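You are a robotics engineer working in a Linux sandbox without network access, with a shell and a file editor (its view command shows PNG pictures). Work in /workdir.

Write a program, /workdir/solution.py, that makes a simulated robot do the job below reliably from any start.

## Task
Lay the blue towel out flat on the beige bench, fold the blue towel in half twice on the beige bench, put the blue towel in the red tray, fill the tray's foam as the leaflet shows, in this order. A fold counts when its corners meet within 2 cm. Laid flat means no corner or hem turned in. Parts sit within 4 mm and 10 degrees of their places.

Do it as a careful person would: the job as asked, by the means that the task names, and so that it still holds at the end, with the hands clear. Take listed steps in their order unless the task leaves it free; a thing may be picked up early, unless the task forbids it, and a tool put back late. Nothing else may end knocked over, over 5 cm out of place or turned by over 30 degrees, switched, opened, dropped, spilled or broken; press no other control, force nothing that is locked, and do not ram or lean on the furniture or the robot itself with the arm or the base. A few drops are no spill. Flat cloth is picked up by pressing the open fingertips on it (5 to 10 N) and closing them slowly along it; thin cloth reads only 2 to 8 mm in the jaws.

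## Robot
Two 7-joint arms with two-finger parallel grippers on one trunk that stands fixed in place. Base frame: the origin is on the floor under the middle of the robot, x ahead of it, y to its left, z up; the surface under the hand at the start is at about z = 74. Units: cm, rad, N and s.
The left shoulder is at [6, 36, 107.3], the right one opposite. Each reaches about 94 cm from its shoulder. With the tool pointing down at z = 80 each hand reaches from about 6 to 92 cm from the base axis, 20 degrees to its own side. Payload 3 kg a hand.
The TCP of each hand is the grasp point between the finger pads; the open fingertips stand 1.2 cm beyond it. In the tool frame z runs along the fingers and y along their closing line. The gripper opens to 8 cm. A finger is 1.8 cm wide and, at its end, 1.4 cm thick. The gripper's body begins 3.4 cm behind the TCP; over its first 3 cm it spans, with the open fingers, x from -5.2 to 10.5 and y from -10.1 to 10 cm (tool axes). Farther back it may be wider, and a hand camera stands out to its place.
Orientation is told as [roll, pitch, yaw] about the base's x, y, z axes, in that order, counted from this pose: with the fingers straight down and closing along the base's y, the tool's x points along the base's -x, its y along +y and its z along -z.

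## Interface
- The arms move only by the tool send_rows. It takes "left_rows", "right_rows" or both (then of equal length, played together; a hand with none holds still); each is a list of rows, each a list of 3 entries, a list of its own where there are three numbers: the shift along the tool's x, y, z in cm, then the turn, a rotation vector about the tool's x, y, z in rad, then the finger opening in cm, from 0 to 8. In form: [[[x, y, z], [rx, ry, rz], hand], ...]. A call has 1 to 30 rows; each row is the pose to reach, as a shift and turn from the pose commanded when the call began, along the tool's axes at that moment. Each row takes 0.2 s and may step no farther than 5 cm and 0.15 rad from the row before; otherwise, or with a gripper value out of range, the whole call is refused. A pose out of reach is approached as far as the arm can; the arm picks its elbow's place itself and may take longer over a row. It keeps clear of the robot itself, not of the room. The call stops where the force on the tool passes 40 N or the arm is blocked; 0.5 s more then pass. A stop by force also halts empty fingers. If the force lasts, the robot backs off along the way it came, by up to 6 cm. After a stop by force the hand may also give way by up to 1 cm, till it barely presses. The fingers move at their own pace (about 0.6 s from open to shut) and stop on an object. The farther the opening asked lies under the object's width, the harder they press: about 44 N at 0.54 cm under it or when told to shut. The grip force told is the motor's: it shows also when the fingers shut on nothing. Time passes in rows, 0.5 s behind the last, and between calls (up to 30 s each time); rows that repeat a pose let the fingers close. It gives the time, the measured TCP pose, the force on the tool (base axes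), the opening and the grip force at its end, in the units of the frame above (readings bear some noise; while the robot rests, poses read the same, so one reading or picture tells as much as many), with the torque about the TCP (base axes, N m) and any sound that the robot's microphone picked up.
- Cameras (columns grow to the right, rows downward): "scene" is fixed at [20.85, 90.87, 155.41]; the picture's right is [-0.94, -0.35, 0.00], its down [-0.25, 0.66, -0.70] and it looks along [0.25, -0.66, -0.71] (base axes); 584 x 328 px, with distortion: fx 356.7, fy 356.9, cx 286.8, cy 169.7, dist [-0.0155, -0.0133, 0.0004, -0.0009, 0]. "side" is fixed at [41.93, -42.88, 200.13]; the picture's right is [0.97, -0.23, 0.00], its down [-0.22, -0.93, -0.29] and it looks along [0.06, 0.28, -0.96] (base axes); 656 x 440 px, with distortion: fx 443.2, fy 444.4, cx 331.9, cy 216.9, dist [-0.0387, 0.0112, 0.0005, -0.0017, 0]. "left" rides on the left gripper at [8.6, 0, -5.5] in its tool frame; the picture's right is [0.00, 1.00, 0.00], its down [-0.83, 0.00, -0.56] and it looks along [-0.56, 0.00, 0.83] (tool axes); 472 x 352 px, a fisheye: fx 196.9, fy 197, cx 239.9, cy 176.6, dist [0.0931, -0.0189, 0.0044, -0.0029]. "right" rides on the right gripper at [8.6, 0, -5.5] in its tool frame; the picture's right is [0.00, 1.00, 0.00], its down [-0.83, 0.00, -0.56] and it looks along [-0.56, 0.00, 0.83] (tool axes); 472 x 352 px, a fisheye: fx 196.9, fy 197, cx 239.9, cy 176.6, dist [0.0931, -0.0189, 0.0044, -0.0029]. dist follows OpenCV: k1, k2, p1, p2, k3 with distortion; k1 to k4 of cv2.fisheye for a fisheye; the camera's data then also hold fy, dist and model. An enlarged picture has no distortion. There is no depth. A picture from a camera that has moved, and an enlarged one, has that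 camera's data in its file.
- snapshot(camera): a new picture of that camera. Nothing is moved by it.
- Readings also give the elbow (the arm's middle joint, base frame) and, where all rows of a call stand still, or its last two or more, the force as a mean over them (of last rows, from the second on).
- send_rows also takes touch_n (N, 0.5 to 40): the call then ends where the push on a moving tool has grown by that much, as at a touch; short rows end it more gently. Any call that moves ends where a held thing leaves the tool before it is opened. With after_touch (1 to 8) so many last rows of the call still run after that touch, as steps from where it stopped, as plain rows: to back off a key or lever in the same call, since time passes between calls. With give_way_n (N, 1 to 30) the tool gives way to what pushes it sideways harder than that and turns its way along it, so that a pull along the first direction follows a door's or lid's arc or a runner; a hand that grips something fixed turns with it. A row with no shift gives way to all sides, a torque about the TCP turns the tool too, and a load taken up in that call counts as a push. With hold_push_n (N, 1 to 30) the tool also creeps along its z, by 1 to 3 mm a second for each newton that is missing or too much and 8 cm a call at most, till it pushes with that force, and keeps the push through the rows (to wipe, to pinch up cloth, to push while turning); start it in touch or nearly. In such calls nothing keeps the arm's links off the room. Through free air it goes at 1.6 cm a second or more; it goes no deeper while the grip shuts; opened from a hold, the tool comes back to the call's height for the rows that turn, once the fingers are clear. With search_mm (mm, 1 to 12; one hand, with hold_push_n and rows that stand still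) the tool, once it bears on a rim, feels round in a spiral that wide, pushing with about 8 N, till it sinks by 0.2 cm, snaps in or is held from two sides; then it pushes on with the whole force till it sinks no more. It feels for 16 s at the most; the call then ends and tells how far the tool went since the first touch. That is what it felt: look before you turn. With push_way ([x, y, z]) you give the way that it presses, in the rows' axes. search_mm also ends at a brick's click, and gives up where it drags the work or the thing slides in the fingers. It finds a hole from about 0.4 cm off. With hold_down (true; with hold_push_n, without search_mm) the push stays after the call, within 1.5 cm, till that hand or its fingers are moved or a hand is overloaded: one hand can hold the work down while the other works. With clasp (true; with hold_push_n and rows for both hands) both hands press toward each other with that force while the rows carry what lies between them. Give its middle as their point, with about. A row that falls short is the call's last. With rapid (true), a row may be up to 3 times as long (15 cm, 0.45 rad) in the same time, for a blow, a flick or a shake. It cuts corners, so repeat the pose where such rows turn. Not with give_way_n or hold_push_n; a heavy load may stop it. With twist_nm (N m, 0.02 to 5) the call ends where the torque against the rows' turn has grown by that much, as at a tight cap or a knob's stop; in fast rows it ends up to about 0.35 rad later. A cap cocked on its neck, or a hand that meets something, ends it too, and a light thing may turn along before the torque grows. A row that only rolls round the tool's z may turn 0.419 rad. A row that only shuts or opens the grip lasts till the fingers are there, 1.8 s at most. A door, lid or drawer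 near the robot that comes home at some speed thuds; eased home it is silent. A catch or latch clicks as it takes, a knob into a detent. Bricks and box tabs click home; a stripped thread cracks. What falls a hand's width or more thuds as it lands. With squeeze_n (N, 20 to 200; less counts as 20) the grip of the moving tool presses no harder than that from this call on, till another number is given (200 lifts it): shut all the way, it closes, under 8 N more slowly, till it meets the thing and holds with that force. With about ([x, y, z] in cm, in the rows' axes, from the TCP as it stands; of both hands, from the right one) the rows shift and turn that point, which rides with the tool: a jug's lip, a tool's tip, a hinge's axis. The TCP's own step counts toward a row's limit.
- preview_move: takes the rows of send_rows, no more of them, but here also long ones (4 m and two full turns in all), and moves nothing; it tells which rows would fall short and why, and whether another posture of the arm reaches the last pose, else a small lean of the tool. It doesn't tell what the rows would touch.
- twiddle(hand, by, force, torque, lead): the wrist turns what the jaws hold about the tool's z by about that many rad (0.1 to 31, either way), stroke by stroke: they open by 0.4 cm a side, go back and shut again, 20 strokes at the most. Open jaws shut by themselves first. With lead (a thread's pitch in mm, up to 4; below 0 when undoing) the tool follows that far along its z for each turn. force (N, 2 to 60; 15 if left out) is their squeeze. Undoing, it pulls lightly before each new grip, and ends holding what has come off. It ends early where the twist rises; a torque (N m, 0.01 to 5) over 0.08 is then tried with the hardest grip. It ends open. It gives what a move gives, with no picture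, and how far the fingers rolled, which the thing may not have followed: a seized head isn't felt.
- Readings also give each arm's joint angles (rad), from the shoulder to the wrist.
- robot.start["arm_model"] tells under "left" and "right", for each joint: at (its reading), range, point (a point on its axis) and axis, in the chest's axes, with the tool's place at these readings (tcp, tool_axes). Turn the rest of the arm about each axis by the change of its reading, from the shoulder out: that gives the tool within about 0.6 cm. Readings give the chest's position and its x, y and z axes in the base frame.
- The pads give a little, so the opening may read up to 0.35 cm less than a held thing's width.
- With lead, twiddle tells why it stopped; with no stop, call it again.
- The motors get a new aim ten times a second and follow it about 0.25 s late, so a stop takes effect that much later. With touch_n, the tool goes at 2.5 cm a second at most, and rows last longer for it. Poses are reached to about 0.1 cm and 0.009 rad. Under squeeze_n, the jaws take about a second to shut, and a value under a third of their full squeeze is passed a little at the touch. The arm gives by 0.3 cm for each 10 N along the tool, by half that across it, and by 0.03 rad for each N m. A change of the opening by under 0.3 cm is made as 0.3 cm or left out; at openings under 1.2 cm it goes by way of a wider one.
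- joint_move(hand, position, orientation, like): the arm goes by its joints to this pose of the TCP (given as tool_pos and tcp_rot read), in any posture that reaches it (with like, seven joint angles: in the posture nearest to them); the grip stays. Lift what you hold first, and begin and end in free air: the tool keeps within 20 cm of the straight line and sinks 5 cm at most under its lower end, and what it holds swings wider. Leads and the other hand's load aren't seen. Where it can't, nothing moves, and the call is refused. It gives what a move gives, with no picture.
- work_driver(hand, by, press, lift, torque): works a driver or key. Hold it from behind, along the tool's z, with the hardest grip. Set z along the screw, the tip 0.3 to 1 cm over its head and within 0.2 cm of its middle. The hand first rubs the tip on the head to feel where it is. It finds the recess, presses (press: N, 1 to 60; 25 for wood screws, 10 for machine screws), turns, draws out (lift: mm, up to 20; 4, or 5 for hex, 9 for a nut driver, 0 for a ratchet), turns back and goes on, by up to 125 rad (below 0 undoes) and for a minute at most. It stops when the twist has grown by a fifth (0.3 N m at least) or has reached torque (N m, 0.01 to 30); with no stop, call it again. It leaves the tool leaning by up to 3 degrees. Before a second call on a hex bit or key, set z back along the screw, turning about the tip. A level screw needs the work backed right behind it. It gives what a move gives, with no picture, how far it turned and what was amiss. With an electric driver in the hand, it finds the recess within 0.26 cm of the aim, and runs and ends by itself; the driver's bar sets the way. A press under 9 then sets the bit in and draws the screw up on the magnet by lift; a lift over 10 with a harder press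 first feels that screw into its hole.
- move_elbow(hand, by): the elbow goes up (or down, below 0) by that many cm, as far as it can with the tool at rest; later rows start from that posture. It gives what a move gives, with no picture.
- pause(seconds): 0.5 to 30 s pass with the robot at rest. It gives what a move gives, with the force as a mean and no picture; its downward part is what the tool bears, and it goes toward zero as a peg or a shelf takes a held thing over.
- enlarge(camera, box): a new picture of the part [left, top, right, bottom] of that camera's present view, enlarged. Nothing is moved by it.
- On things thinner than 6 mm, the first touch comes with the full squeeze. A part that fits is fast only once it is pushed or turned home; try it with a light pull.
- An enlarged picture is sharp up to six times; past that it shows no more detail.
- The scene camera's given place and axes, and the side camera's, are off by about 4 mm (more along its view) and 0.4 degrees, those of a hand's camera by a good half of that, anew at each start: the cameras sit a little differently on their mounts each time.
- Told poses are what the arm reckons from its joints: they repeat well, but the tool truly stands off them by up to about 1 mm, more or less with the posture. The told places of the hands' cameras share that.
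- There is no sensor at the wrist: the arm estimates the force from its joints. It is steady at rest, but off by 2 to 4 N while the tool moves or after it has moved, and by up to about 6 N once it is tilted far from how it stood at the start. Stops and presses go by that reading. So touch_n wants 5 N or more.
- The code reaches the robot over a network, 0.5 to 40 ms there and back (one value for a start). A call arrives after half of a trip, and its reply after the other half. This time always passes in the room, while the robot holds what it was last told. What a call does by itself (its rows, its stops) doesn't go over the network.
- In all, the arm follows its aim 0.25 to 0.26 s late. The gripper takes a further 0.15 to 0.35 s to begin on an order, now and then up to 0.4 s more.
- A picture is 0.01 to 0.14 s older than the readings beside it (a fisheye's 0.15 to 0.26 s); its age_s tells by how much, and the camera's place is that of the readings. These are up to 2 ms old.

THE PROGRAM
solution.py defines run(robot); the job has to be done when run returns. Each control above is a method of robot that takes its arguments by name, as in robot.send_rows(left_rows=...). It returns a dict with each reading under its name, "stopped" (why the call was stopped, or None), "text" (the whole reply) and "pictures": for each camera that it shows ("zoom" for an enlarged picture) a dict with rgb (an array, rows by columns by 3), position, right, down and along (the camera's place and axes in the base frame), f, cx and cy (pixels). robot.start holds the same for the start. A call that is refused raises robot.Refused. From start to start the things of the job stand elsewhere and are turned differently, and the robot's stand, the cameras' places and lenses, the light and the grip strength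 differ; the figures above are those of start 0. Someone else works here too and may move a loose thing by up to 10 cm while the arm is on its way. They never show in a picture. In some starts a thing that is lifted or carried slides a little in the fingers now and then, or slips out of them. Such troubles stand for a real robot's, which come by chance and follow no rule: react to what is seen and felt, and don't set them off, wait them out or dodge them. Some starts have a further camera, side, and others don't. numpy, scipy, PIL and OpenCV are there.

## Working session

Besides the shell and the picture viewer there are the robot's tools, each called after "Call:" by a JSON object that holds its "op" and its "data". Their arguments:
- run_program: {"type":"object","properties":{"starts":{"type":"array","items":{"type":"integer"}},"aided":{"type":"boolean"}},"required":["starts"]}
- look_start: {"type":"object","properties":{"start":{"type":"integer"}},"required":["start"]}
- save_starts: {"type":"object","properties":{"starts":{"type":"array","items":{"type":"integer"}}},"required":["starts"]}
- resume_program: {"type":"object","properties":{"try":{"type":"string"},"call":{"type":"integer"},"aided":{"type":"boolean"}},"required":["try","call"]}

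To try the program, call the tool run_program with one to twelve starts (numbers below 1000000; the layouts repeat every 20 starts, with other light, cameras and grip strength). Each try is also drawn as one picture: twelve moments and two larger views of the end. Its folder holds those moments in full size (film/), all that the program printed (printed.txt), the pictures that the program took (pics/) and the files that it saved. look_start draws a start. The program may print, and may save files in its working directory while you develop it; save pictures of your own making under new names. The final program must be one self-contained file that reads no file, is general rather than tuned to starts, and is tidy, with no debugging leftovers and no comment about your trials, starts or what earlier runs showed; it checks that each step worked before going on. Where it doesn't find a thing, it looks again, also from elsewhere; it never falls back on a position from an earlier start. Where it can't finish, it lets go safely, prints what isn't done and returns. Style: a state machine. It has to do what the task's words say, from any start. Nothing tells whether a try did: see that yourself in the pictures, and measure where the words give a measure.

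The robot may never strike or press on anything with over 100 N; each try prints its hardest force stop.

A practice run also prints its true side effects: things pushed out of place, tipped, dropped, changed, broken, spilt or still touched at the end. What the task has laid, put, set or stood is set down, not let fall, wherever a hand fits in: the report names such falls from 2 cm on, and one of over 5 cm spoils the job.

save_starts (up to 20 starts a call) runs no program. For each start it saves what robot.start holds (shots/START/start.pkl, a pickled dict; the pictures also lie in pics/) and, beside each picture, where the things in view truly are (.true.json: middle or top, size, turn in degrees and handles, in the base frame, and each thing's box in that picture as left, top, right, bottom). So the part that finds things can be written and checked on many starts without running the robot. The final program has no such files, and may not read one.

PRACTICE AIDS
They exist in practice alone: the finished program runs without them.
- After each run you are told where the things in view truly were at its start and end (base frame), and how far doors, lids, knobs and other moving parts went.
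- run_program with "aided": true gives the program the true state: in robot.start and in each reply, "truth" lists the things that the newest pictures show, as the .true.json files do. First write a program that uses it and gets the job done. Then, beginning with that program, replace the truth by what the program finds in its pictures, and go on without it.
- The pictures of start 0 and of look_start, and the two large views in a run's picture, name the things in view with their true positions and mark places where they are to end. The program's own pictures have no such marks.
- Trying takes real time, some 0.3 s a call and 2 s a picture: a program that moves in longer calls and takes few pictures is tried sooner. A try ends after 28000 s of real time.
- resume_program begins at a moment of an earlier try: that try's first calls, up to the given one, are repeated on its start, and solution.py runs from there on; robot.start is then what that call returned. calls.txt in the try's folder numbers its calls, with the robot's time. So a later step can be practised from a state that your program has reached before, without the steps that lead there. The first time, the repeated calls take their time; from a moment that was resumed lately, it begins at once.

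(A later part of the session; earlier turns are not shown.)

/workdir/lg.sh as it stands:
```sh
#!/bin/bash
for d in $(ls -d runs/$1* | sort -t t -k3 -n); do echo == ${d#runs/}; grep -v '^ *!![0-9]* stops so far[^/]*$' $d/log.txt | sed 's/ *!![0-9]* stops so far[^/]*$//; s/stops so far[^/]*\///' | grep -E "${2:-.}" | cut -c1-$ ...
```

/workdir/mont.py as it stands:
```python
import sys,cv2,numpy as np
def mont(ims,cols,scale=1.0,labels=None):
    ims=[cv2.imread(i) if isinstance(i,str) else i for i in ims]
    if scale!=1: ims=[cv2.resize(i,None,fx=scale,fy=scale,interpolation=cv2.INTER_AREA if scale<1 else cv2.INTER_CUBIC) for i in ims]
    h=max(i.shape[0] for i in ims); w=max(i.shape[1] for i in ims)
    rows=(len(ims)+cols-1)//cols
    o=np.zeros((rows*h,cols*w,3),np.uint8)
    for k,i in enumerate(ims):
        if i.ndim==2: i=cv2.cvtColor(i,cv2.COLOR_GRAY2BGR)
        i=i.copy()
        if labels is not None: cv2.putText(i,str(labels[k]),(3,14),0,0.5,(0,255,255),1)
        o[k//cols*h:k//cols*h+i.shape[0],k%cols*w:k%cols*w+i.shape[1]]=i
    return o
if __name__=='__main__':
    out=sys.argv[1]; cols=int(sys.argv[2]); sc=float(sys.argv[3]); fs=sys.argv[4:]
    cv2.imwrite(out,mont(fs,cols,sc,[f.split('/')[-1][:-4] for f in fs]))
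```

```bash
cd /workdir; grep -v '^ *!![0-9]* stops so far[^/]*$' runs/061_start179/log.txt | sed 's/ *!![0-9]* stops so far[^/]*$//; s/stops so far[^/]*\///' | grep -E '>>|look0|neat|hem|tip|Setback|span' | cut -c1-170 | head -130
```

```text
>> survey @0 t0
>> clear @8 t8
>> make_room @38 t58
>> assess @53 t83
[look0] #56 t88/162 (32.5 26.8 0.1) (37.0 21.3 2.2) (30.7 12.9 0.1) (17.0 34.0 0.2) 0.3 top 5.8 
   neat False [18.37 16.91] area 330 fill 1.063 gap 4.6 groove 17.8 15.1 c [27.04 13.43] -0.78
>> spread @56 t88
>> shake_out @56 t88
  tip right [20.3 10.2  1.1  2.4 -0.  -0. ]
>> assess @66 t119
[look0] #69 t123/306 (19.9 22.0 0.1) (26.0 16.4 0.1) (3.6 1.0 0.1) (6.4 8.4 1.2) 0.35 top 4.5 
   neat False [12.55 28.81] area 377 fill 1.043 gap 3.9 groove 8.1 6.8 c [14.34 -4.8 ] -0.61
>> spread @69 t123
  hem 2.7 [array([27.2,  0.5,  1.1, -2.4,  0. , -0. ]), array([  4.5, -16.7,   1.4,   1.3,  -0.5,   0.2])]
  span 30.0 [-3 -3 -4 -4 -5 -4 -3 -1]
>> assess @87 t159
[look0] #90 t165/503 (12.8 27.6 0.1) (7.5 26.3 0.3) (-1.8 -4.5 -1.7) (6.6 6.3 0.1) 0.34 top 2.6 
   neat False [10.47 23.42] area 289 fill 1.178 gap 3.5 groove 4.6 3.1 c [3.02 3.1 ] 0.04
>> spread @90 t165
  hem 2.2 [array([11.4, 13.7,  1.1, -1.6,  0. , -0. ]), array([ -0.8, -12.2,   1.1,   0.9,  -0. ,   0. ])]
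  span 30.0 [-3 -5 -1 -5 -5 -2 -2 -4]
>> assess @111 t198
[look0] #114 t204/696 (-3.6 30.2 -2.7) (12.0 11.7 0.4) (-2.9 -6.5 -1.9) (22.7 13.1 0.1) 0.45 top 4.6 
   neat False [17.36 22.13] area 459 fill 1.196 gap 4.7 groove 7.1 3.8 c [9.34 0.06] -0.05
>> shake_out @114 t204
  tip right [20.3  1.   1.1  1.6 -0.  -0. ]
>> assess @125 t233
[look0] #128 t237/864 (20.5 19.6 0.3) (26.5 28.4 0.1) (21.5 10.2 0.1) (9.8 -2.0 3.0) 0.37 top 3.7 
   neat False [20.93 15.46] area 402 fill 1.244 gap 5.9 groove 6.9 5.7 c [19.35  2.59] 0.38
>> spread @128 t237
>> shake_out @128 t237
  tip right [  8.1 -15.4   1.1   1.5  -0.    0. ]
>> assess @140 t267
[look0] #143 t272/1040 (21.8 19.5 1.3) (26.0 26.6 0.2) (17.9 10.9 1.0) (10.2 -5.0 0.1) 0.41 top 3.9 
   neat False [15.42 27.85] area 454 fill 1.058 gap 5.7 groove 5.8 4.5 c [17.79 -0.02] -0.36
>> spread @143 t272
  hem 3.1 [array([15.2, 12.4,  1.1, -1.9,  0. , -0. ]), array([  8.4, -16.5,   1.1,   1.4,  -0. ,   0. ])]
Setback in 'spread': a hand missed the towel
>> make_room @156 t301
>> assess @160 t307
[look0] #163 t312/1198 (21.5 19.2 1.1) (24.4 26.7 1.3) (18.4 10.8 0.7) (8.9 -6.9 0.1) 0.41 top 3.3 
   neat False [15.8  28.08] area 451 fill 1.016 gap 6.4 groove 7.7 5.6 c [17.39  0.28] -0.26
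>> spread @163 t312
  hem 2.7 [array([28.5,  1.9,  1.1, -2.2,  0. , -0. ]), array([  7.8, -17. ,   1.1,   1.6,  -0. ,  -0. ])]
  span 30.0 [-5 -1 -2 -2 -5 -1 -2  0]
>> assess @183 t346
[look0] #186 t352/1401 (-0.9 25.1 -15.6) (15.0 30.5 0.1) (20.7 -1.5 0.5) (-0.3 -4.8 -9.5) 0.61 top 1.7 
   neat False [20.09 31.24] area 626 fill 0.998 gap 1.8 groove 0.0 0.0 c [8.73 2.16] 0.12
>> shake_out @186 t352
  tip right [ 19.3 -11.5   1.1   2.4  -0.   -0. ]
>> assess @196 t377
[look0] #199 t382/1502 (28.4 28.4 0.1) (29.2 17.2 0.1) (5.5 -5.2 0.1) (27.9 19.3 1.5) 0.36 top 5.1 
   neat False [29.89 12.72] area 392 fill 1.031 gap 6.4 groove 3.6 2.8 c [17.43  1.71] 0.48
>> spread @199 t382
  hem 3.1 [array([27.4,  3.7,  1.1, -2.4,  0. , -0. ]), array([  6.8, -14.5,   1.1,   2.3,  -0. ,  -0. ])]
  span 27.0 [-5 -3 -5 -1  6]
>> assess @216 t415
[look0] #219 t421/1666 (26.0 30.5 0.4) (-3.2 27.4 -5.1) (-1.8 -5.1 -3.5) (26.4 -1.1 0.1) 0.89 top 1.4 
   neat False [28.78 33.11] area 953 fill 1.000 gap 1.7 groove 0.0 0.0 c [12.96  0.79] 0.07
>> draw_out @219 t421
>> assess @223 t432
[look0] #226 t438/1713 (35.0 28.7 0.4) (2.2 27.5 1.3) (2.1 -5.3 0.1) (34.0 -2.9 0.1) 1.0 top 1.3 
   neat False [33.45 33.29] area 1113 fill 1.000 gap 1.6 groove 0.0 0.0 c [18.64 -0.38] 0.01
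>> spread @226 t438
  hem 3.8 [array([ 3.8, 14. ,  1.1, -1.6,  0. ,  0. ]), array([  4.1, -15.3,   1.1,   1.6,  -0. ,  -0. ])]
  span 30.0 [-5 -3 -3 -6 -6 -6 -4 -2]
>> assess @247 t474
[look0] #250 t480/1881 (28.0 27.2 0.1) (-3.5 28.2 -3.1) (-1.9 -4.7 -5.2) (25.0 -4.5 0.1) 0.9 top 1.2 
   neat False [28.8  33.31] area 960 fill 1.000 gap 1.5 groove 0.0 0.0 c [12.93 -0.98] -0.04
>> draw_out @250 t480
>> assess @254 t489
[look0] #257 t494/1926 (35.5 28.6 0.1) (2.4 28.5 1.3) (1.9 -4.8 0.1) (33.9 -3.1 0.1) 1.0 top 1.3 
   neat False [33.53 33.49] area 1122 fill 1.000 gap 1.6 groove 0.0 0.0 c [18.7  -0.23] 0.00
>> spread @257 t494
  hem 3.9 [array([ 4. , 14.8,  1.1, -1.6,  0. , -0. ]), array([  3.8, -15. ,   1.1,   1.6,  -0. ,   0. ])]
  span 30.0 [-6 -4 -5 -4 -2 -3 -4 -3]
>> assess @276 t530
[look0] #279 t536/2087 (26.9 28.4 0.1) (-3.0 28.0 -4.6) (-1.6 -4.8 -5.0) (25.0 -3.4 0.1) 0.87 top 1.3 
   neat False [28.21 33.21] area 935 fill 0.998 gap 1.6 groove 0.0 0.0 c [12.87 -0.3 ] 0.00
>> draw_out @279 t536
>> assess @283 t546
[look0] #286 t551/2127 (35.2 28.6 0.1) (2.1 28.2 1.3) (1.8 -5.2 0.1) (33.7 -3.0 0.1) 1.0 top 1.3 
   neat False [33.6 33.3] area 1118 fill 1.000 gap 1.6 groove 0.0 0.0 c [18.51 -0.37] 0.01
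>> spread @286 t551
  hem 4.0 [array([ 3.8, 14.5,  1.1, -1.6,  0. ,  0. ]), array([  3.9, -15.3,   1.1,   1.6,  -0. ,  -0. ])]
  span 30.0 [-5 -3 -2 -3 -5 -2 -3 -1]
>> assess @306 t587
[look0] #309 t594/2297 (26.8 28.4 0.1) (-3.0 27.9 -4.8) (-1.8 -4.8 -5.1) (25.0 -3.4 0.1) 0.87 top 1.4 
   neat False [28.22 33.25] area 937 fill 0.999 gap 1.6 groove 0.0 0.0 c [12.73 -0.31] -0.00
>> draw_out @309 t594
>> assess @313 t605
[look0] #316 t610/2341 (35.2 28.6 0.1) (1.8 28.0 1.0) (2.0 -5.2 0.1) (33.9 -3.1 0.1) 1.0 top 1.3 
   neat False [33.61 33.31] area 1118 fill 0.998 gap 1.6 groove 0.0 0.0 c [18.58 -0.29] 0.00
>> spread @316 t610
  hem 4.0 [array([ 3.7, 14.4,  1.1, -1.5,  0. ,  0. ]), array([  4.1, -15.2,   1.1,   1.6,  -0. ,  -0. ])]
  span 30.0 [-6 -4 -4 -2 -6 -4 -3 -1]
>> assess @335 t646
[look0] #338 t652/2507 (26.5 29.2 0.1) (-2.5 27.6 -4.8) (-1.9 -4.5 -5.1) (26.7 -4.3 0.1) 0.87 top 1.3 
   neat False [28.32 33.33] area 944 fill 1.000 gap 0.5 groove 0.0 0.0 c [12.79  0.22] 0.00
>> draw_out @338 t652
>> assess @342 t662
[look0] #345 t668/2550 (35.2 28.8 0.1) (2.4 27.9 1.1) (1.6 -4.7 0.1) (35.0 -4.5 0.1) 1.0 top 1.3 
   neat True [33.59 33.34] area 1120 fill 1.000 gap 0.7 groove 0.0 0.0 c [18.39  0.03] -0.01
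>> fold_once @345 t668
  span 31.5 [-5 -3 -2  0]
   neat True [33.85 16.88] area 570 fill 0.998 gap 1.0 groove 0.0 0.0 c [15.76  3.51] -0.36
>> fold_twice @363 t708
   neat True [16.9  16.84] area 285 fill 1.000 gap 0.7 groove 0.8 0.0 c [23.81  0.79] -0.32
>> stow @382 t737
   neat True [16.91 16.85] area 285 fill 1.000 gap 0.7 groove 0.8 0.0 c [23.76  0.62] -0.32
  span 14.7 [-5 -5  3]
   neat False [16.88 17.03] area 286 fill 0.993 gap 1.6 groove 0.2 0.0 c [ 19.27 -23.53] 0.01
Setback in 'stow': the towel does not lie folded in the tray
>> make_room @424 t800
>> assess @443 t834
[look0] #446 t839/3160 (33.9 -15.4 0.5) (33.2 -24.2 2.4) (33.7 -25.2 1.7) (37.2 -16.0 1.6) 0.26 top 5.9 meet 3.5
   neat False [16.72 16.43] area 273 fill 0.994 gap 1.5 groove 0.0 0.0 c [ 27.09 -29.87] 0.01
>> shake_out @446 t839
  tip right [ 37.2 -28.6   1.1  -0.    0.    0. ]
Setback in 'shake_out': a hand missed the towel
>> make_room @457 t856
>> assess @461 t862
[look0] #464 t868/3230 (33.7 -15.4 0.5) (33.2 -24.3 2.3) (33.8 -25.3 1.7) (37.5 -16.8 1.4) 0.26 top 5.5 meet 4.0
   neat False [16.74 16.55] area 270 fill 0.976 gap 1.7 groove 0.0 0.0 c [ 27.03 -29.72] 0.03
>> spread @464 t868
>> shake_out @464 t868
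  tip right [ 36.7 -28.1   1.1   0.   -0.    0. ]
Setback in 'shake_out': a hand missed the towel
>> make_room @476 t885
>> assess @480 t891
```

```bash
cd /workdir; grep -v '^ *!![0-9]* stops so far[^/]*$' runs/061_start178/log.txt | sed 's/ *!![0-9]* stops so far[^/]*$//; s/stops so far[^/]*\///' | cut -c1-190 | head -90; grep -n 'stopped' runs/061_start178/calls.log | cut -c1-420 | head -24
```

```text
>> survey @0 t0
>> clear @8 t7
take l oil 1.0 [31.9 32.5 78.3  1.3 -0.7  0.2] 0.8 set -0.02 3.1
take l thr 1.8 [41.4 29.6 77.6  0.4 -0.1  0.3] 0.0 set -0.04 2.2
take l ear 1.9 [47.3 24.6 77.  -0.8  0.   0. ] -1.6 Setback in 'clear': the earplug case is not in the fingers
>> clear @43 t63
take l ear 1.1 [54.3 24.8 77.   0.8 -0.   0. ] -1.6 set -0.08 2.56
>> make_room @63 t94
>> assess @78 t121
[look0] #81 t126/247 (32.0 21.2 0.1) (39.6 18.0 0.1) (39.0 9.3 1.0) (18.5 20.3 0.1) 0.31 top 5.6 
   neat False [20.17 16.79] area 340 fill 1.004 gap 4.1 groove 18.2 13.5 c [29.5   3.61] 0.32
>> spread @81 t126
  hem 1.3 [array([38.2,  9.7,  1.1, -0.5,  0. ,  0. ]), array([20.2,  7.7,  1.3,  0.5,  0.1, -0.2])]
  press [(0.64, 18), (0.29, 4)] lifted [0.2, 0.31]
  span 22.5 [-1  7]
>> assess @93 t155
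[look0] #96 t161/410 (-2.7 27.5 -14.1) (17.8 26.2 0.5) (23.6 3.8 0.1) (-0.8 -1.1 -6.8) 0.55 top 1.8 
   neat False [22.17 25.95] area 569 fill 0.989 gap 2.5 groove 6.5 6.0 c [9.43 1.95] 0.13
>> spread @96 t161
  hem 3.6 [array([ 1.3, 13.8,  1.4, -1.6,  0.5,  0. ]), array([  1.3, -11.8,   1.1,   1.6,  -0. ,  -0. ])]
  !!100 stopped in row 5 (right hand):  limit at 40 N
  !!101 stopped in row 1 (right hand):  limit at 40 N
  !!102 stopped in row 1 (right hand):  limit at 40 N
  !!103 stopped in row 1 (right hand):  limit at 40 N
  press [(0.21, 4), (0.37, 0)]  !!104 stopped in row 1 (right hand):  limit at 40 N
  !!105 stopped in row 2 (right hand):  limit at 40 N
  !!106 stopped in row 1 (right hand):  limit at 40 N
  !!107 stopped in row 1 (right hand):  limit at 40 N
 lifted [0.0, 0.0]
Setback in 'spread': a hand missed the towel
>> make_room @113 t184
>> assess @117 t191
[look0] #120 t196/511 (-2.6 27.7 -14.3) (17.6 26.1 0.3) (23.0 3.4 0.1) (-0.4 -1.5 -7.0) 0.55 top 1.7 
   neat False [21.57 26.16] area 563 fill 0.998 gap 2.6 groove 6.2 5.7 c [9.5  1.95] 0.11
>> shake_out @120 t196
  tip right [21.5 -7.   1.1  2.5 -0.  -0. ]
  press [(0.26, 7)] lifted [0.22]
>> assess @131 t222
[look0] #134 t228/648 (24.8 31.7 0.1) (25.0 16.8 0.1) (5.1 -5.6 0.5) (22.3 17.6 1.1) 0.34 top 4.4 
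   neat False [10.72 29.84] area 357 fill 1.115 gap 4.1 groove 8.2 6.5 c [15.84  1.98] -0.41
>> spread @134 t228
>> shake_out @134 t228
  tip right [  7.2 -14.8   1.1   1.3  -0.    0. ]
  !!139 stopped in row 5 (right hand):  limit at 40 N
  !!140 stopped in row 1 (right hand):  limit at 40 N
  press [(0.13, 3)]  !!142 stopped in row 1 (right hand):  limit at 40 N
  !!143 stopped in row 5 (right hand):  limit at 40 N
  !!144 stopped in row 3 (right hand):  limit at 40 N
 lifted [0.27]
>> assess @149 t257
[look0] #152 t262/819 (25.4 25.7 0.1) (22.5 22.6 1.8) (4.8 -5.1 1.0) (20.4 22.0 2.2) 0.29 top 4.2 meet 4.2
   neat False [22.22 10.52] area 304 fill 1.300 gap 4.4 groove 4.9 3.4 c [15.19  3.74] 0.49
>> spread @152 t262
  hem 3.5 [array([27.2,  7. ,  1.1, -2.7,  0. , -0. ]), array([  5.4, -14.8,   1.1,   1.1,  -0. ,   0. ])]
  !!156 stopped in row 5 (right hand):  limit at 40 N
  press [(0.28, 4), (0.14, 6)]  !!158 stopped in row 3 (right hand):  limit at 40 N
  !!159 stopped in row 2 (right hand):  limit at 40 N
  !!160 stopped in row 1 (right hand):  limit at 40 N
 lifted [0.29, 0.32]
  span 30.0 [-2 -1  1  1  2  2  0  2]
>> assess @173 t297
[look0] #176 t303/1041 (-1.3 34.0 -0.1) (13.2 10.8 0.1) (-2.2 1.7 -11.5) (7.6 22.9 0.2) 0.37 top 2.8 
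   neat False [14.57 21.95] area 344 fill 1.077 gap 4.6 groove 1.0 0.0 c [4.26 4.61] 0.56
>> spread @176 t303
  hem 3.2 [array([ 0. , 18.8,  1.4, -0.8,  0.4,  0.3]), array([15.2, -0.5,  1.1,  2. , -0. , -0. ])]
  press [(0.04, 6), (0.41, 10)]  !!181 stopped in row 4 (right hand): the held thing left the tool
 lifted [0.2, 0.23]
  span 26.0 [-1  0  1 10]
>> assess @191 t332
[look0] #194 t339/1218 (-1.4 27.2 -6.4) (-4.2 -4.5 -6.5) (24.8 -6.7 0.1) (25.1 25.4 1.8) 0.81 top 1.8 
   neat False [26.64 32.74] area 871 fill 0.998 gap 0.9 groove 0.0 0.0 c [12.16 -2.02] -0.05
>> draw_out @194 t339
  !!196 stopped in row 1 (right hand):  limit at 40 N
Setback in 'draw_out': a move was cut short
>> make_room @200 t350
>> assess @204 t358
[look0] #207 t363/1266 (-1.4 27.2 -6.4) (-4.2 -4.5 -6.5) (24.6 -6.9 0.1) (25.1 25.4 1.8) 0.81 top 1.8 
   neat False [26.63 32.76] area 872 fill 1.000 gap 0.9 groove 0.0 0.0 c [12.17 -1.89] -0.04
>> draw_out @207 t363
  press [(0.21, 7), (0.23, 6)] drawn [array([-1.3, -0.2,  4.8]), array([-3.5, -2.7,  7.5])] -14.5
>> assess @211 t373
[look0] #214 t378/1313 (1.0 28.4 0.1) (1.7 -4.3 1.9) (34.9 -4.5 0.1) (34.1 27.9 1.6) 1.0 top 1.9 
   neat True [33.61 33.2 ] area 1114 fill 0.998 gap 0.6 groove 0.0 0.0 c [18.06 -0.15] -0.01
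>> fold_once @214 t378
  place [1.  2.5 1.2 2.9]
  press [(0.27, 11), (0.35, 2)]  !!218 stopped in row 1 (right hand):  limit at 40 N
 lifted [0.25, 0.23]
  span 31.5 [ 0 -2 -2  4]
[look1] #233 t421/1491 (29.5 -5.0 0.3) (-2.3 4.9 -0.2) (-2.6 4.7 -0.1) (29.0 -4.2 1.8) 0.52 top 1.8 meet 0.9
   neat True [33.8 16.7] area 564 fill 1.000 gap 0.7 groove 0.0 0.0 c [16.03 -4.54] -0.31
21:21 send_rows touch_n=6 t28.8 |l5 [32.09,62.96,78.27] [-0.01,0.7,0.78] w3.1 F[0.3,-2.6,-1.4] q[-0.4,0.5,-0.4,2.3,0.2,1.1,-0.2] !! stopped in row 5 (left hand): the force on the tool changed by as much as was asked; the commanded pose now lies on the row's line,as far along as the tool got
31:31 send_rows touch_n=6 t46.3 |l5 [50.13,37.84,77.61] [0.0,0.3,-0.0] w2.2 F[0.5,0.4,1.0] q[-0.0,0.4,-0.0,2.4,-0.0,0.7,-0.0] !! stopped in row 5 (left hand): the force on the tool changed by as much as was asked; the commanded pose now lies on the row's line,as far along as the tool got
60:60 send_rows touch_n=6 t88.0 |l5 [49.11,48.0,76.92] [-0.0,0.0,-1.57] w2.56 F[1.4,-0.2,0.2] q[-0.7,0.4,0.3,2.5,-0.5,0.3,-1.5] !! stopped in row 5 (left hand): the force on the tool changed by as much as was asked; the commanded pose now lies on the row's line,as far along as the tool got
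100:100 send_rows  t169.5 |l5 [26.26,18.44,75.66] [0.0,0.5,-1.56] w4.0 F[0.6,2.6,4.4] q[-0.7,1.1,1.2,2.7,-1.5,1.4,0.3] |r5 [26.5,-6.96,75.42] [-0.01,0.0,1.62] w4.0 F[-1.5,-1.3,1.8] q[-0.4,0.7,1.0,2.6,-1.5,0.6,0.4] !! stopped in row 5 (right hand): the force on the tool passed its limit at 40 N (the readings are from after the stop); the commanded pose is now the measured one
101:101 send_rows  t170.8 |l1 [26.33,18.37,75.65] [0.0,0.5,-1.56] w3.98 F[1.8,1.7,5.1] q[-0.7,1.1,1.2,2.7,-1.5,1.4,0.3] |r1 [26.5,-7.2,75.56] [-0.01,-0.0,1.63] w4.0 F[-0.8,-2.0,2.0] q[-0.4,0.7,1.0,2.7,-1.5,0.6,0.4] !! stopped in row 1 (right hand): the force on the tool passed its limit at 40 N (the readings are from after the stop); the commanded pose is now the measured one
102:102 send_rows  t171.5 |l1 [26.32,18.38,75.67] [0.0,0.5,-1.56] w4.0 F[2.7,1.5,3.3] q[-0.7,1.1,1.2,2.7,-1.5,1.4,0.3] |r1 [26.47,-7.15,75.38] [-0.01,0.0,1.62] w4.0 F[-2.4,-1.7,4.4] q[-0.4,0.7,1.0,2.7,-1.6,0.6,0.4] !! stopped in row 1 (right hand): the force on the tool passed its limit at 40 N (the readings are from after the stop); the commanded pose is now the measured one
103:103 send_rows  t172.5 |l1 [26.36,18.35,75.66] [0.0,0.5,-1.56] w4.0 F[1.0,1.7,3.6] q[-0.7,1.1,1.2,2.7,-1.5,1.4,0.3] |r1 [26.52,-7.25,75.47] [-0.02,-0.0,1.63] w4.0 F[0.2,-1.4,0.4] q[-0.4,0.7,1.0,2.7,-1.6,0.6,0.4] !! stopped in row 1 (right hand): the force on the tool passed its limit at 40 N (the readings are from after the stop); the commanded pose is now the measured one
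104:104 send_rows squeeze_n=200 t173.1 |l7 [26.34,18.35,75.68] [0.0,0.5,-1.56] w3.4 F[2.1,0.9,2.9] q[-0.7,1.1,1.2,2.7,-1.5,1.4,0.3] |r7 [26.51,-7.26,75.48] [-0.02,-0.0,1.63] w4.0 F[-0.6,-1.2,0.3] q[-0.4,0.7,1.0,2.7,-1.6,0.6,0.4] !! stopped in row 1 (right hand): the force on the tool passed its limit at 40 N (the readings are from after the stop); the commanded pose is now the measured one
105:105 send_rows squeeze_n=200 t174.0 |l7 [26.36,18.34,75.66] [0.0,0.5,-1.56] w2.7 F[0.5,1.1,3.3] q[-0.7,1.1,1.2,2.7,-1.5,1.4,0.3] |r7 [26.54,-7.23,75.57] [-0.01,0.01,1.63] w3.96 F[-0.5,-0.7,1.0] q[-0.4,0.7,1.0,2.7,-1.5,0.6,0.4] !! stopped in row 2 (right hand): the force on the tool passed its limit at 40 N (the readings are from after the stop); the commanded pose is now the measured one
106:106 send_rows squeeze_n=200 t174.9 |l6 [26.36,18.35,75.67] [0.0,0.5,-1.56] w2.7 F[0.2,2.3,2.3] q[-0.7,1.1,1.2,2.7,-1.5,1.4,0.3] |r6 [26.5,-7.21,75.54] [-0.01,0.01,1.63] w2.66 F[0.1,-1.1,0.5] q[-0.4,0.7,1.0,2.7,-1.5,0.6,0.4] !! stopped in row 1 (right hand): the force on the tool passed its limit at 40 N (the readings are from after the stop); the commanded pose is now the measured one
107:107 send_rows squeeze_n=200 t175.5 |l6 [26.34,18.36,75.67] [0.0,0.5,-1.56] w2.7 F[1.8,2.1,4.0] q[-0.7,1.1,1.2,2.7,-1.5,1.4,0.3] |r6 [26.46,-7.19,75.43] [-0.02,0.01,1.63] w2.72 F[-1.3,0.2,0.7] q[-0.4,0.7,1.0,2.7,-1.5,0.6,0.4] !! stopped in row 1 (right hand): the force on the tool passed its limit at 40 N (the readings are from after the stop); the commanded pose is now the measured one
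124:124 send_rows touch_n=6 t204.4 |r12 [46.64,-2.43,75.44] [0.0,0.0,2.52] w3.56 F[0.0,-1.4,1.6] q[-0.5,1.1,1.1,2.1,-1.4,1.0,-1.0] !! stopped in row 12 (right hand): the force on the tool changed by as much as was asked; the commanded pose now lies on the row's line,as far along as the tool got
137:137 send_rows touch_n=6 t234.6 |r12 [32.36,-10.23,75.21] [0.0,0.0,1.25] w3.64 F[0.6,-1.4,2.1] q[-0.4,0.7,0.9,2.6,-1.4,0.5,0.5] !! stopped in row 12 (right hand): the force on the tool changed by as much as was asked; the commanded pose now lies on the row's line,as far along as the tool got
139:139 send_rows  t236.9 |r5 [32.41,-10.12,75.26] [0.0,0.0,1.25] w3.64 F[-0.1,0.3,-0.2] q[-0.4,0.7,0.9,2.6,-1.4,0.5,0.5] !! stopped in row 5 (right hand): the force on the tool passed its limit at 40 N (the readings are from after the stop); the commanded pose is now the measured one
140:140 send_rows  t237.8 |r1 [32.43,-10.15,75.24] [0.0,0.0,1.25] w3.64 F[-0.4,-0.2,-0.2] q[-0.4,0.7,0.9,2.6,-1.4,0.5,0.5] !! stopped in row 1 (right hand): the force on the tool passed its limit at 40 N (the readings are from after the stop); the commanded pose is now the measured one
142:142 send_rows squeeze_n=200 t239.6 |r7 [32.4,-10.14,75.24] [0.0,0.0,1.25] w3.04 F[-0.4,-0.4,-0.2] q[-0.4,0.7,0.9,2.6,-1.4,0.5,0.5] !! stopped in row 1 (right hand): the force on the tool passed its limit at 40 N (the readings are from after the stop); the commanded pose is now the measured one
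143:143 send_rows squeeze_n=200 t241.9 |r7 [32.43,-10.21,75.24] [0.0,0.0,1.25] w0.27 F[-0.8,-0.6,-0.2] q[-0.4,0.7,0.9,2.6,-1.4,0.5,0.5] !! stopped in row 5 (right hand): the force on the tool passed its limit at 40 N (the readings are from after the stop); the commanded pose is now the measured one
144:144 send_rows squeeze_n=200 t243.5 |r3 [32.39,-10.13,75.26] [0.0,0.0,1.25] w0.27 F[-0.1,-0.6,-0.7] q[-0.4,0.7,0.9,2.6,-1.4,0.5,0.5] !! stopped in row 3 (right hand): the force on the tool passed its limit at 40 N (the readings are from after the stop); the commanded pose is now the measured one
156:156 send_rows  t270.2 |l5 [52.09,11.66,75.4] [0.0,0.0,-2.73] w4.0 F[0.9,-0.3,1.6] q[-0.8,1.4,1.3,2.2,-1.6,1.2,-1.4] |r5 [30.55,-10.17,75.25] [0.0,0.0,1.07] w3.96 F[-0.7,-0.4,0.1] q[-0.0,0.5,0.6,2.7,-1.2,0.2,0.7] !! stopped in row 5 (right hand): the force on the tool passed its limit at 40 N (the readings are from after the stop); the commanded pose is now the measured one
158:158 send_rows squeeze_n=200 t272.7 |l7 [52.36,11.68,75.39] [-0.0,0.0,-2.73] w1.87 F[-0.6,0.6,2.1] q[-0.8,1.4,1.3,2.1,-1.6,1.2,-1.4] |r7 [30.53,-10.21,75.26] [0.0,0.0,1.07] w1.85 F[-0.9,-0.8,-0.4] q[-0.0,0.5,0.6,2.7,-1.3,0.2,0.7] !! stopped in row 3 (right hand): the force on the tool passed its limit at 40 N (the readings are from after the stop); the commanded pose is now the measured one
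159:159 send_rows squeeze_n=200 t274.0 |l5 [52.29,11.67,75.48] [-0.01,-0.0,-2.73] w1.28 F[0.6,0.4,2.1] q[-0.8,1.4,1.3,2.1,-1.6,1.2,-1.4] |r5 [30.48,-10.24,75.24] [-0.0,0.0,1.07] w1.76 F[-4.0,-8.5,24.9] q[-0.0,0.5,0.6,2.7,-1.3,0.2,0.7] !! stopped in row 2 (right hand): the force on the tool passed its limit at 40 N (the readings are from after the stop); the commanded pose is now the measured one
160:160 send_rows  t275.2 |l1 [52.32,11.64,75.44] [-0.01,-0.0,-2.73] w0.29 F[1.0,-0.3,1.8] q[-0.8,1.4,1.3,2.1,-1.6,1.2,-1.4] |r1 [30.5,-10.22,75.26] [0.0,0.0,1.07] w0.32 F[-1.2,-0.4,0.5] q[-0.0,0.5,0.6,2.7,-1.3,0.2,0.7] !! stopped in row 1 (right hand): the force on the tool passed its limit at 40 N (the readings are from after the stop); the commanded pose is now the measured one
181:181 send_rows squeeze_n=200 t313.3 |l7 [25.17,23.4,75.5] [0.0,0.5,-0.84] w1.42 F[0.5,1.0,2.7] q[-0.9,0.8,1.1,2.8,-1.2,1.1,0.6] |r7 [40.19,4.15,75.56] [0.01,0.0,1.97] w1.19 F[-0.1,-1.6,1.9] q[-0.1,0.9,0.9,2.2,-1.2,0.7,-0.4] !! stopped in row 4 (right hand): the held thing left the tool; the commanded pose is now the measured one
196:196 send_rows  t344.1 |l1 [50.42,12.57,76.51] [-0.0,0.0,0.0] w0.54 F[1.2,-1.5,-0.3] q[-0.6,0.9,1.0,2.2,-1.2,0.8,1.3] |r1 [49.21,-12.54,76.45] [-0.0,-0.0,-0.0] w0.59 F[0.4,-0.3,0.8] q[-0.3,0.6,0.7,2.3,-0.9,0.5,1.2] !! stopped in row 1 (right hand): the force on the tool passed its limit at 40 N (the readings are from after the stop); the commanded pose is now the measured one
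```

```bash
cd /workdir; ls runs/061_start178 | head -50; cat runs/061_start178/printed.txt | tail -5; grep -ho 'stops so far[^/]*' runs/061_start178/calls.log | tail -2; for d in runs/06*; do echo $d $(grep -c 'passed its limit' $d/calls.log); done; sed -n '137,146p' runs/061_start178/calls.log | cut -c1-150;  sed -n '216,219p' runs/061_start178/calls.log | cut -c1-330
```

```text
calls.log
calls.txt
film
film.png
log.txt
look0_120.pkl
look0_134.pkl
look0_152.pkl
look0_176.pkl
look0_194.pkl
look0_207.pkl
look0_214.pkl
look0_81.pkl
look0_96.pkl
look1_233.pkl
look2_251.pkl
look2_275.pkl
pics
printed.txt
solution.py
state0.pkl
state113.pkl
state117.pkl
state120.pkl
state131.pkl
state134.pkl
state149.pkl
state152.pkl
state173.pkl
state176.pkl
state191.pkl
state194.pkl
state200.pkl
state204.pkl
state207.pkl
state211.pkl
state214.pkl
state233.pkl
state251.pkl
state275.pkl
state307.pkl
state312.pkl
state317.pkl
state322.pkl
state327.pkl
state332.pkl
state337.pkl
state342.pkl
state347.pkl
state352.pkl
runs/060_start164 0
runs/060_start165 0
runs/060_start171 0
runs/060_start173 0
runs/060_start178 0
runs/060_start179 0
runs/061_start164 0
runs/061_start165 0
runs/061_start171 2
runs/061_start173 0
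runs/061_start178 19
runs/061_start179 7
runs/062_start164 0
runs/063_start164 1
runs/064_start164 0
runs/065_start164 0
137 send_rows touch_n=6 t234.6 |r12 [32.36,-10.23,75.21] [0.0,0.0,1.25] w3.64 F[0.6,-1.4,2.1] q[-0.4,0.7,0.9,2.6,-1.4,0.5,0.5] !! stopped in row 12 (r
138 send_rows  t235.4 |r1 [32.39,-10.18,76.04] [0.0,0.0,1.25] w3.64 F[0.1,-0.3,0.4] q[-0.5,0.7,0.9,2.6,-1.4,0.5,0.5]
139 send_rows  t236.9 |r5 [32.41,-10.12,75.26] [0.0,0.0,1.25] w3.64 F[-0.1,0.3,-0.2] q[-0.4,0.7,0.9,2.6,-1.4,0.5,0.5] !! stopped in row 5 (right hand)
140 send_rows  t237.8 |r1 [32.43,-10.15,75.24] [0.0,0.0,1.25] w3.64 F[-0.4,-0.2,-0.2] q[-0.4,0.7,0.9,2.6,-1.4,0.5,0.5] !! stopped in row 1 (right hand
141 send_rows  t238.5 |r1 [32.42,-10.14,75.23] [0.0,0.0,1.25] w3.64 F[-0.7,-0.9,3.1] q[-0.4,0.7,0.9,2.6,-1.4,0.5,0.5]
142 send_rows squeeze_n=200 t239.6 |r7 [32.4,-10.14,75.24] [0.0,0.0,1.25] w3.04 F[-0.4,-0.4,-0.2] q[-0.4,0.7,0.9,2.6,-1.4,0.5,0.5] !! stopped in row 1
143 send_rows squeeze_n=200 t241.9 |r7 [32.43,-10.21,75.24] [0.0,0.0,1.25] w0.27 F[-0.8,-0.6,-0.2] q[-0.4,0.7,0.9,2.6,-1.4,0.5,0.5] !! stopped in row 
144 send_rows squeeze_n=200 t243.5 |r3 [32.39,-10.13,75.26] [0.0,0.0,1.25] w0.27 F[-0.1,-0.6,-0.7] q[-0.4,0.7,0.9,2.6,-1.4,0.5,0.5] !! stopped in row 
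145 send_rows squeeze_n=200 t244.2 |r1 [32.39,-10.13,75.23] [0.0,0.0,1.25] w0.27 F[-0.6,-2.1,5.4] q[-0.4,0.7,0.9,2.6,-1.4,0.5,0.5]
146 send_rows  t245.6 |r4 [32.36,-10.16,78.43] [0.0,0.0,1.25] w0.27 F[1.0,-0.5,-0.8] q[-0.5,0.6,1.0,2.7,-1.3,0.5,0.4]
216 send_rows  t384.0 |l1 [44.13,19.64,75.96] [0.0,0.0,-1.57] w4.36 F[2.2,0.6,0.5] q[-1.1,1.4,1.3,2.5,-1.7,1.2,-0.2] |r1 [43.85,-10.91,75.91] [-0.0,0.01,1.56] w4.37 F[-0.2,-0.8,0.7] q[-0.6,0.9,1.0,2.4,-1.4,0.7,-0.1]
217 send_rows  t385.6 |l5 [44.16,19.65,75.37] [0.0,0.0,-1.57] w4.36 F[2.4,2.3,10.8] q[-1.1,1.4,1.2,2.5,-1.7,1.2,-0.2] |r5 [43.84,-10.91,75.45] [0.0,0.01,1.56] w4.37 F[-0.6,-2.0,2.3] q[-0.6,0.9,1.0,2.4,-1.4,0.7,-0.1]
218 send_rows squeeze_n=200 t386.1 |l7 [44.14,19.62,75.4] [0.0,0.0,-1.57] w2.7 F[2.4,-0.9,3.1] q[-1.1,1.4,1.2,2.5,-1.7,1.2,-0.2] |r7 [43.88,-10.86,75.43] [0.0,0.01,1.56] w3.37 F[-0.9,-2.9,3.7] q[-0.6,0.9,1.0,2.4,-1.4,0.7,-0.1] !! stopped in row 1 (right hand): the force on the tool passed its limit at 40 N (the readings are from
219 send_rows  t391.7 |l1 [44.15,19.6,75.41] [0.0,0.0,-1.57] w0.25 F[1.1,0.5,1.2] q[-1.1,1.4,1.2,2.5,-1.7,1.2,-0.2] |r1 [43.91,-10.83,75.42] [0.0,0.0,1.56] w0.23 F[-0.2,-2.1,3.2] q[-0.6,0.9,1.0,2.4,-1.4,0.7,-0.1]
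```

```bash
cd /workdir; grep -h 'passed its limit' runs/0[3-6]*/calls.log -c | paste -sd' '; grep 'passed its limit' runs/0[45]*/calls.log | sed 's/calls.log//; s/!! stopped in row/ROW/; s/: the force on the tool passed.*//' | cut -c1-300 | head -40; cat pick.py last.py
```

```text
1 0 0 1 5 4 1 1 2 2 0 0 2 2 0 0 0 0 0 0 0 0 0 0 0 0 0 0 0 0 0 0 0 0 0 0 0 0 0 0 0 0 2 0 0 0 0 0 0 0 0 0 1 0 0 1 0 0 1 0 1 0 1 0 0 1 0 1 1 0 1 0 0 0 3 1 0 0 2 1 1 0 0 0 0 0 0 0 0 2 0 19 7 0 1 0 0
runs/041_start158/:125 send_rows  t226.8 |l5 [33.25,5.1,75.59] [0.0,-0.15,-0.01] w4.56 F[1.6,-1.7,1.6] q[-0.3,0.7,0.9,2.5,-1.6,0.6,2.0] |r5 [48.12,4.92,75.56] [0.0,-0.34,3.14] w4.58 F[-1.8,0.9,0.4] q[-0.3,1.4,1.2,1.7,-1.1,1.3,-1.8] ROW 5 (left hand)
runs/041_start158/:126 send_rows squeeze_n=200 t227.3 |l7 [33.22,5.03,75.52] [0.0,-0.15,-0.01] w3.55 F[-0.5,-2.4,2.3] q[-0.3,0.7,0.9,2.5,-1.6,0.6,2.0] |r7 [48.11,4.92,75.58] [0.0,-0.34,3.14] w4.22 F[-0.2,1.2,-0.9] q[-0.3,1.4,1.2,1.7,-1.1,1.3,-1.8] ROW 1 (left hand)
runs/049_start151/:45 send_rows squeeze_n=200 t79.5 |l7 [47.5,-0.64,75.42] [0.0,0.0,-2.26] w0.3 F[0.7,-1.1,2.1] q[-0.3,1.1,1.1,2.1,-1.3,0.9,-0.8] |r7 [51.69,-18.97,75.45] [0.01,0.01,1.21] w0.28 F[-0.9,-0.9,0.0] q[-0.7,0.8,0.9,2.3,-1.2,0.7,-0.0] ROW 5 (right hand)
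runs/050_start153/:9 send_rows squeeze_n=200 t143.0 |r8 [39.63,-19.18,75.59] [-0.05,-0.24,1.6] w2.16 F[-1.0,-1.3,0.8] q[-0.3,0.5,0.7,2.8,0.5,-0.2,-1.7] ROW 3 (right hand)
runs/051_start171/:97 send_rows squeeze_n=200 t180.4 |r8 [34.28,-21.92,75.54] [-0.08,-0.24,1.58] w0.18 F[-2.8,1.9,10.4] q[-1.4,-0.6,2.1,2.8,2.0,0.6,-2.6] ROW 6 (right hand)
runs/051_start173/:77 send_rows squeeze_n=200 t140.5 |l8 [39.22,-5.05,75.47] [0.06,-0.0,-1.57] w2.24 F[0.4,-0.1,1.3] q[0.0,0.8,0.8,2.2,-1.2,0.6,0.1] ROW 3 (left hand)
runs/051_start179/:59 send_rows  t82.0 |l16 [63.4,12.9,85.74] [0.0,-0.07,-1.74] w4.0 F[0.6,-2.7,-0.6] q[-0.7,1.2,1.3,1.9,-1.2,1.1,-0.7] |r16 [61.59,4.66,81.52] [0.0,-0.19,1.21] w4.0 F[0.7,-4.5,-1.3] q[-0.3,1.2,1.1,1.7,-1.2,0.9,-0.0] ROW 16 (left hand)
runs/053_start153/:7 send_rows squeeze_n=200 t137.1 |l11 [39.39,-5.29,75.36] [0.0,0.0,-0.76] w5.59 F[0.4,-1.5,0.7] q[0.0,0.8,0.8,2.2,-1.1,0.7,0.8] ROW 1 (left hand)
runs/055_start153/:6 send_rows squeeze_n=200 t135.6 |l10 [39.06,-5.14,75.22] [0.0,0.0,-0.76] w5.89 F[-0.6,-1.7,0.5] q[0.0,0.8,0.8,2.2,-1.1,0.6,0.8] ROW 1 (left hand)
runs/056_start153/:6 send_rows squeeze_n=200 t135.6 |l10 [39.06,-5.14,75.22] [0.0,0.0,-0.76] w5.89 F[-0.6,-1.7,0.5] q[0.0,0.8,0.8,2.2,-1.1,0.6,0.8] ROW 1 (left hand)
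runs/057_start171/:71 send_rows  t124.4 |l5 [49.25,0.44,75.41] [-0.0,-0.0,-1.58] w4.37 F[-0.6,-0.5,1.0] q[-0.3,1.1,1.0,2.0,-1.3,0.9,-0.1] |r5 [49.26,-29.67,75.41] [-0.0,0.0,1.57] w4.37 F[0.5,-1.7,3.3] q[-1.0,0.8,0.9,2.4,-1.3,0.6,-0.5] ROW 5 (right hand)
runs/058_start171/:69 send_rows  t116.3 |l5 [49.17,0.36,75.41] [0.0,0.0,-1.58] w4.39 F[-0.1,-0.3,0.3] q[-0.3,1.1,1.0,2.0,-1.3,0.9,-0.1] |r5 [48.91,-30.14,75.44] [0.0,-0.0,1.56] w4.37 F[-1.3,-0.1,2.0] q[-1.0,0.7,0.9,2.4,-1.3,0.6,-0.5] ROW 5 (right hand)
runs/058_start171/:70 send_rows  t117.7 |l3 [49.15,0.38,75.42] [0.0,0.0,-1.58] w4.39 F[-0.3,-0.4,-0.1] q[-0.3,1.1,1.0,2.0,-1.3,0.9,-0.1] |r3 [49.06,-30.05,75.45] [0.0,0.0,1.57] w4.37 F[0.7,-1.5,1.7] q[-1.0,0.7,0.9,2.4,-1.3,0.6,-0.5] ROW 3 (right hand)
runs/058_start171/:71 send_rows  t119.2 |l3 [49.19,0.39,75.41] [0.0,0.0,-1.58] w4.39 F[0.0,-0.4,0.0] q[-0.3,1.1,1.0,2.0,-1.3,0.9,-0.1] |r3 [49.02,-30.06,75.43] [0.0,0.0,1.57] w4.39 F[0.1,-0.9,3.6] q[-1.0,0.7,0.9,2.4,-1.3,0.6,-0.5] ROW 3 (right hand)
runs/058_start173/:78 send_rows  t144.2 |l1 [34.21,-4.15,75.7] [0.39,-0.25,-1.62] w3.48 F[-0.1,-0.7,-0.2] q[-1.5,-0.7,2.4,2.5,-0.5,-0.4,0.1] |r1 [46.1,-18.22,76.63] [-0.38,-0.24,1.62] w3.54 F[0.6,-2.4,0.8] q[-1.0,1.0,1.0,2.5,-2.2,0.6,0.2] ROW 1 (right hand)
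runs/059_start171/:85 send_rows squeeze_n=200 t138.2 |l7 [49.15,0.26,75.42] [0.0,-0.0,-1.58] w3.7 F[-0.7,-1.3,1.1] q[-0.3,1.1,1.0,2.0,-1.3,0.9,-0.1] |r7 [49.15,-30.23,75.41] [0.0,0.01,1.57] w3.68 F[-0.3,-1.6,2.6] q[-0.9,0.7,0.9,2.4,-1.3,0.6,-0.6] ROW 1 (right hand)
runs/059_start171/:132 send_rows squeeze_n=200 t223.1 |l9 [51.33,-0.34,75.65] [0.1,-0.25,-1.95] w1.7 F[-0.4,-0.3,-0.5] q[-0.5,1.2,1.0,2.0,-1.4,0.7,-0.6] |r9 [46.15,-13.73,75.73] [-0.11,-0.25,1.21] w1.61 F[-0.9,0.6,4.2] q[-1.8,-0.6,2.5,2.4,1.8,0.4,-2.1] ROW 4 (right hand)
runs/059_start173/:53 send_rows  t84.7 |l13 [64.79,-1.04,75.45] [-0.0,0.0,0.0] w0.49 F[0.6,0.8,2.0] q[-0.1,1.2,0.9,1.5,-1.0,1.0,1.1] |r13 [65.59,-29.0,75.26] [-0.0,0.0,0.0] w0.44 F[-0.4,1.5,-0.1] q[-0.8,1.1,1.0,1.9,-1.2,0.9,0.8] ROW 7 (right hand)
runs/059_start178/:114 send_rows squeeze_n=200 t221.7 |l9 [29.01,11.39,75.73] [0.09,-0.25,-1.89] w0.85 F[-1.8,-2.1,2.4] q[-0.9,1.1,1.0,2.7,-1.9,0.6,-0.0] |r9 [25.22,-1.92,75.53] [-0.34,-0.24,1.31] w0.38 F[-0.8,-1.3,3.6] q[-1.2,-0.6,2.5,2.8,0.1,-0.4,0.0] ROW 6 (right hand)
import glob,cv2,sys,re
from mont import mont
# pick.py cols size run:call,call ...   (pictures by call number)
cols,sz=map(int,sys.argv[1:3]); ims=[]
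for a in sys.argv[3:]:
    d,cs=a.split(':'); dd=glob.glob(f'runs/{d}')[0]
    P=sorted(x for x in glob.glob(dd+'/pics/*_zoom.png'))
    C=[int(l.split()[0]) for l in open(dd+'/calls.log') if l.split()[1]=='enlarge']
    for c in cs.split(','):
        x=P[min(range(len(C)),key=lambda i:abs(C[i]-int(c)))]
        i=cv2.imread(x); k=sz/max(i.shape[:2]); i=cv2.resize(i,None,fx=k,fy=k,interpolation=cv2.INTER_AREA); cv2.putText(i,dd.split('start')[1]+':'+c,(3,14),0,.45,(0,255,255),1); ims.append(i)
cv2.imwrite('tmp/a.png',mont(ims,cols))
import glob,cv2,sys
from mont import mont
# last.py n cols size runs...
n,cols,sz=map(int,sys.argv[1:4]); ims=[]
for d in sys.argv[4:]:
  for dd in sorted(glob.glob(f'runs/{d}*'),key=lambda d:(d[:8],int(d.split('start')[1]))):
    f=sorted(x for x in glob.glob(dd+'/pics/*.png') if '/000_' not in x)[-n:]
    for x in f:
        i=cv2.imread(x); k=sz/max(i.shape[:2]); i=cv2.resize(i,None,fx=k,fy=k,interpolation=cv2.INTER_AREA); cv2.putText(i,dd.split('start')[1]+':'+x.split('/')[-1][:3],(3,14),0,.45,(0,255,255),1); ims.append(i)
    if n==cols: ims+=[ims[0]*0]*(n-len(f))
cv2.imwrite('tmp/a.png',mont(ims,cols))
```

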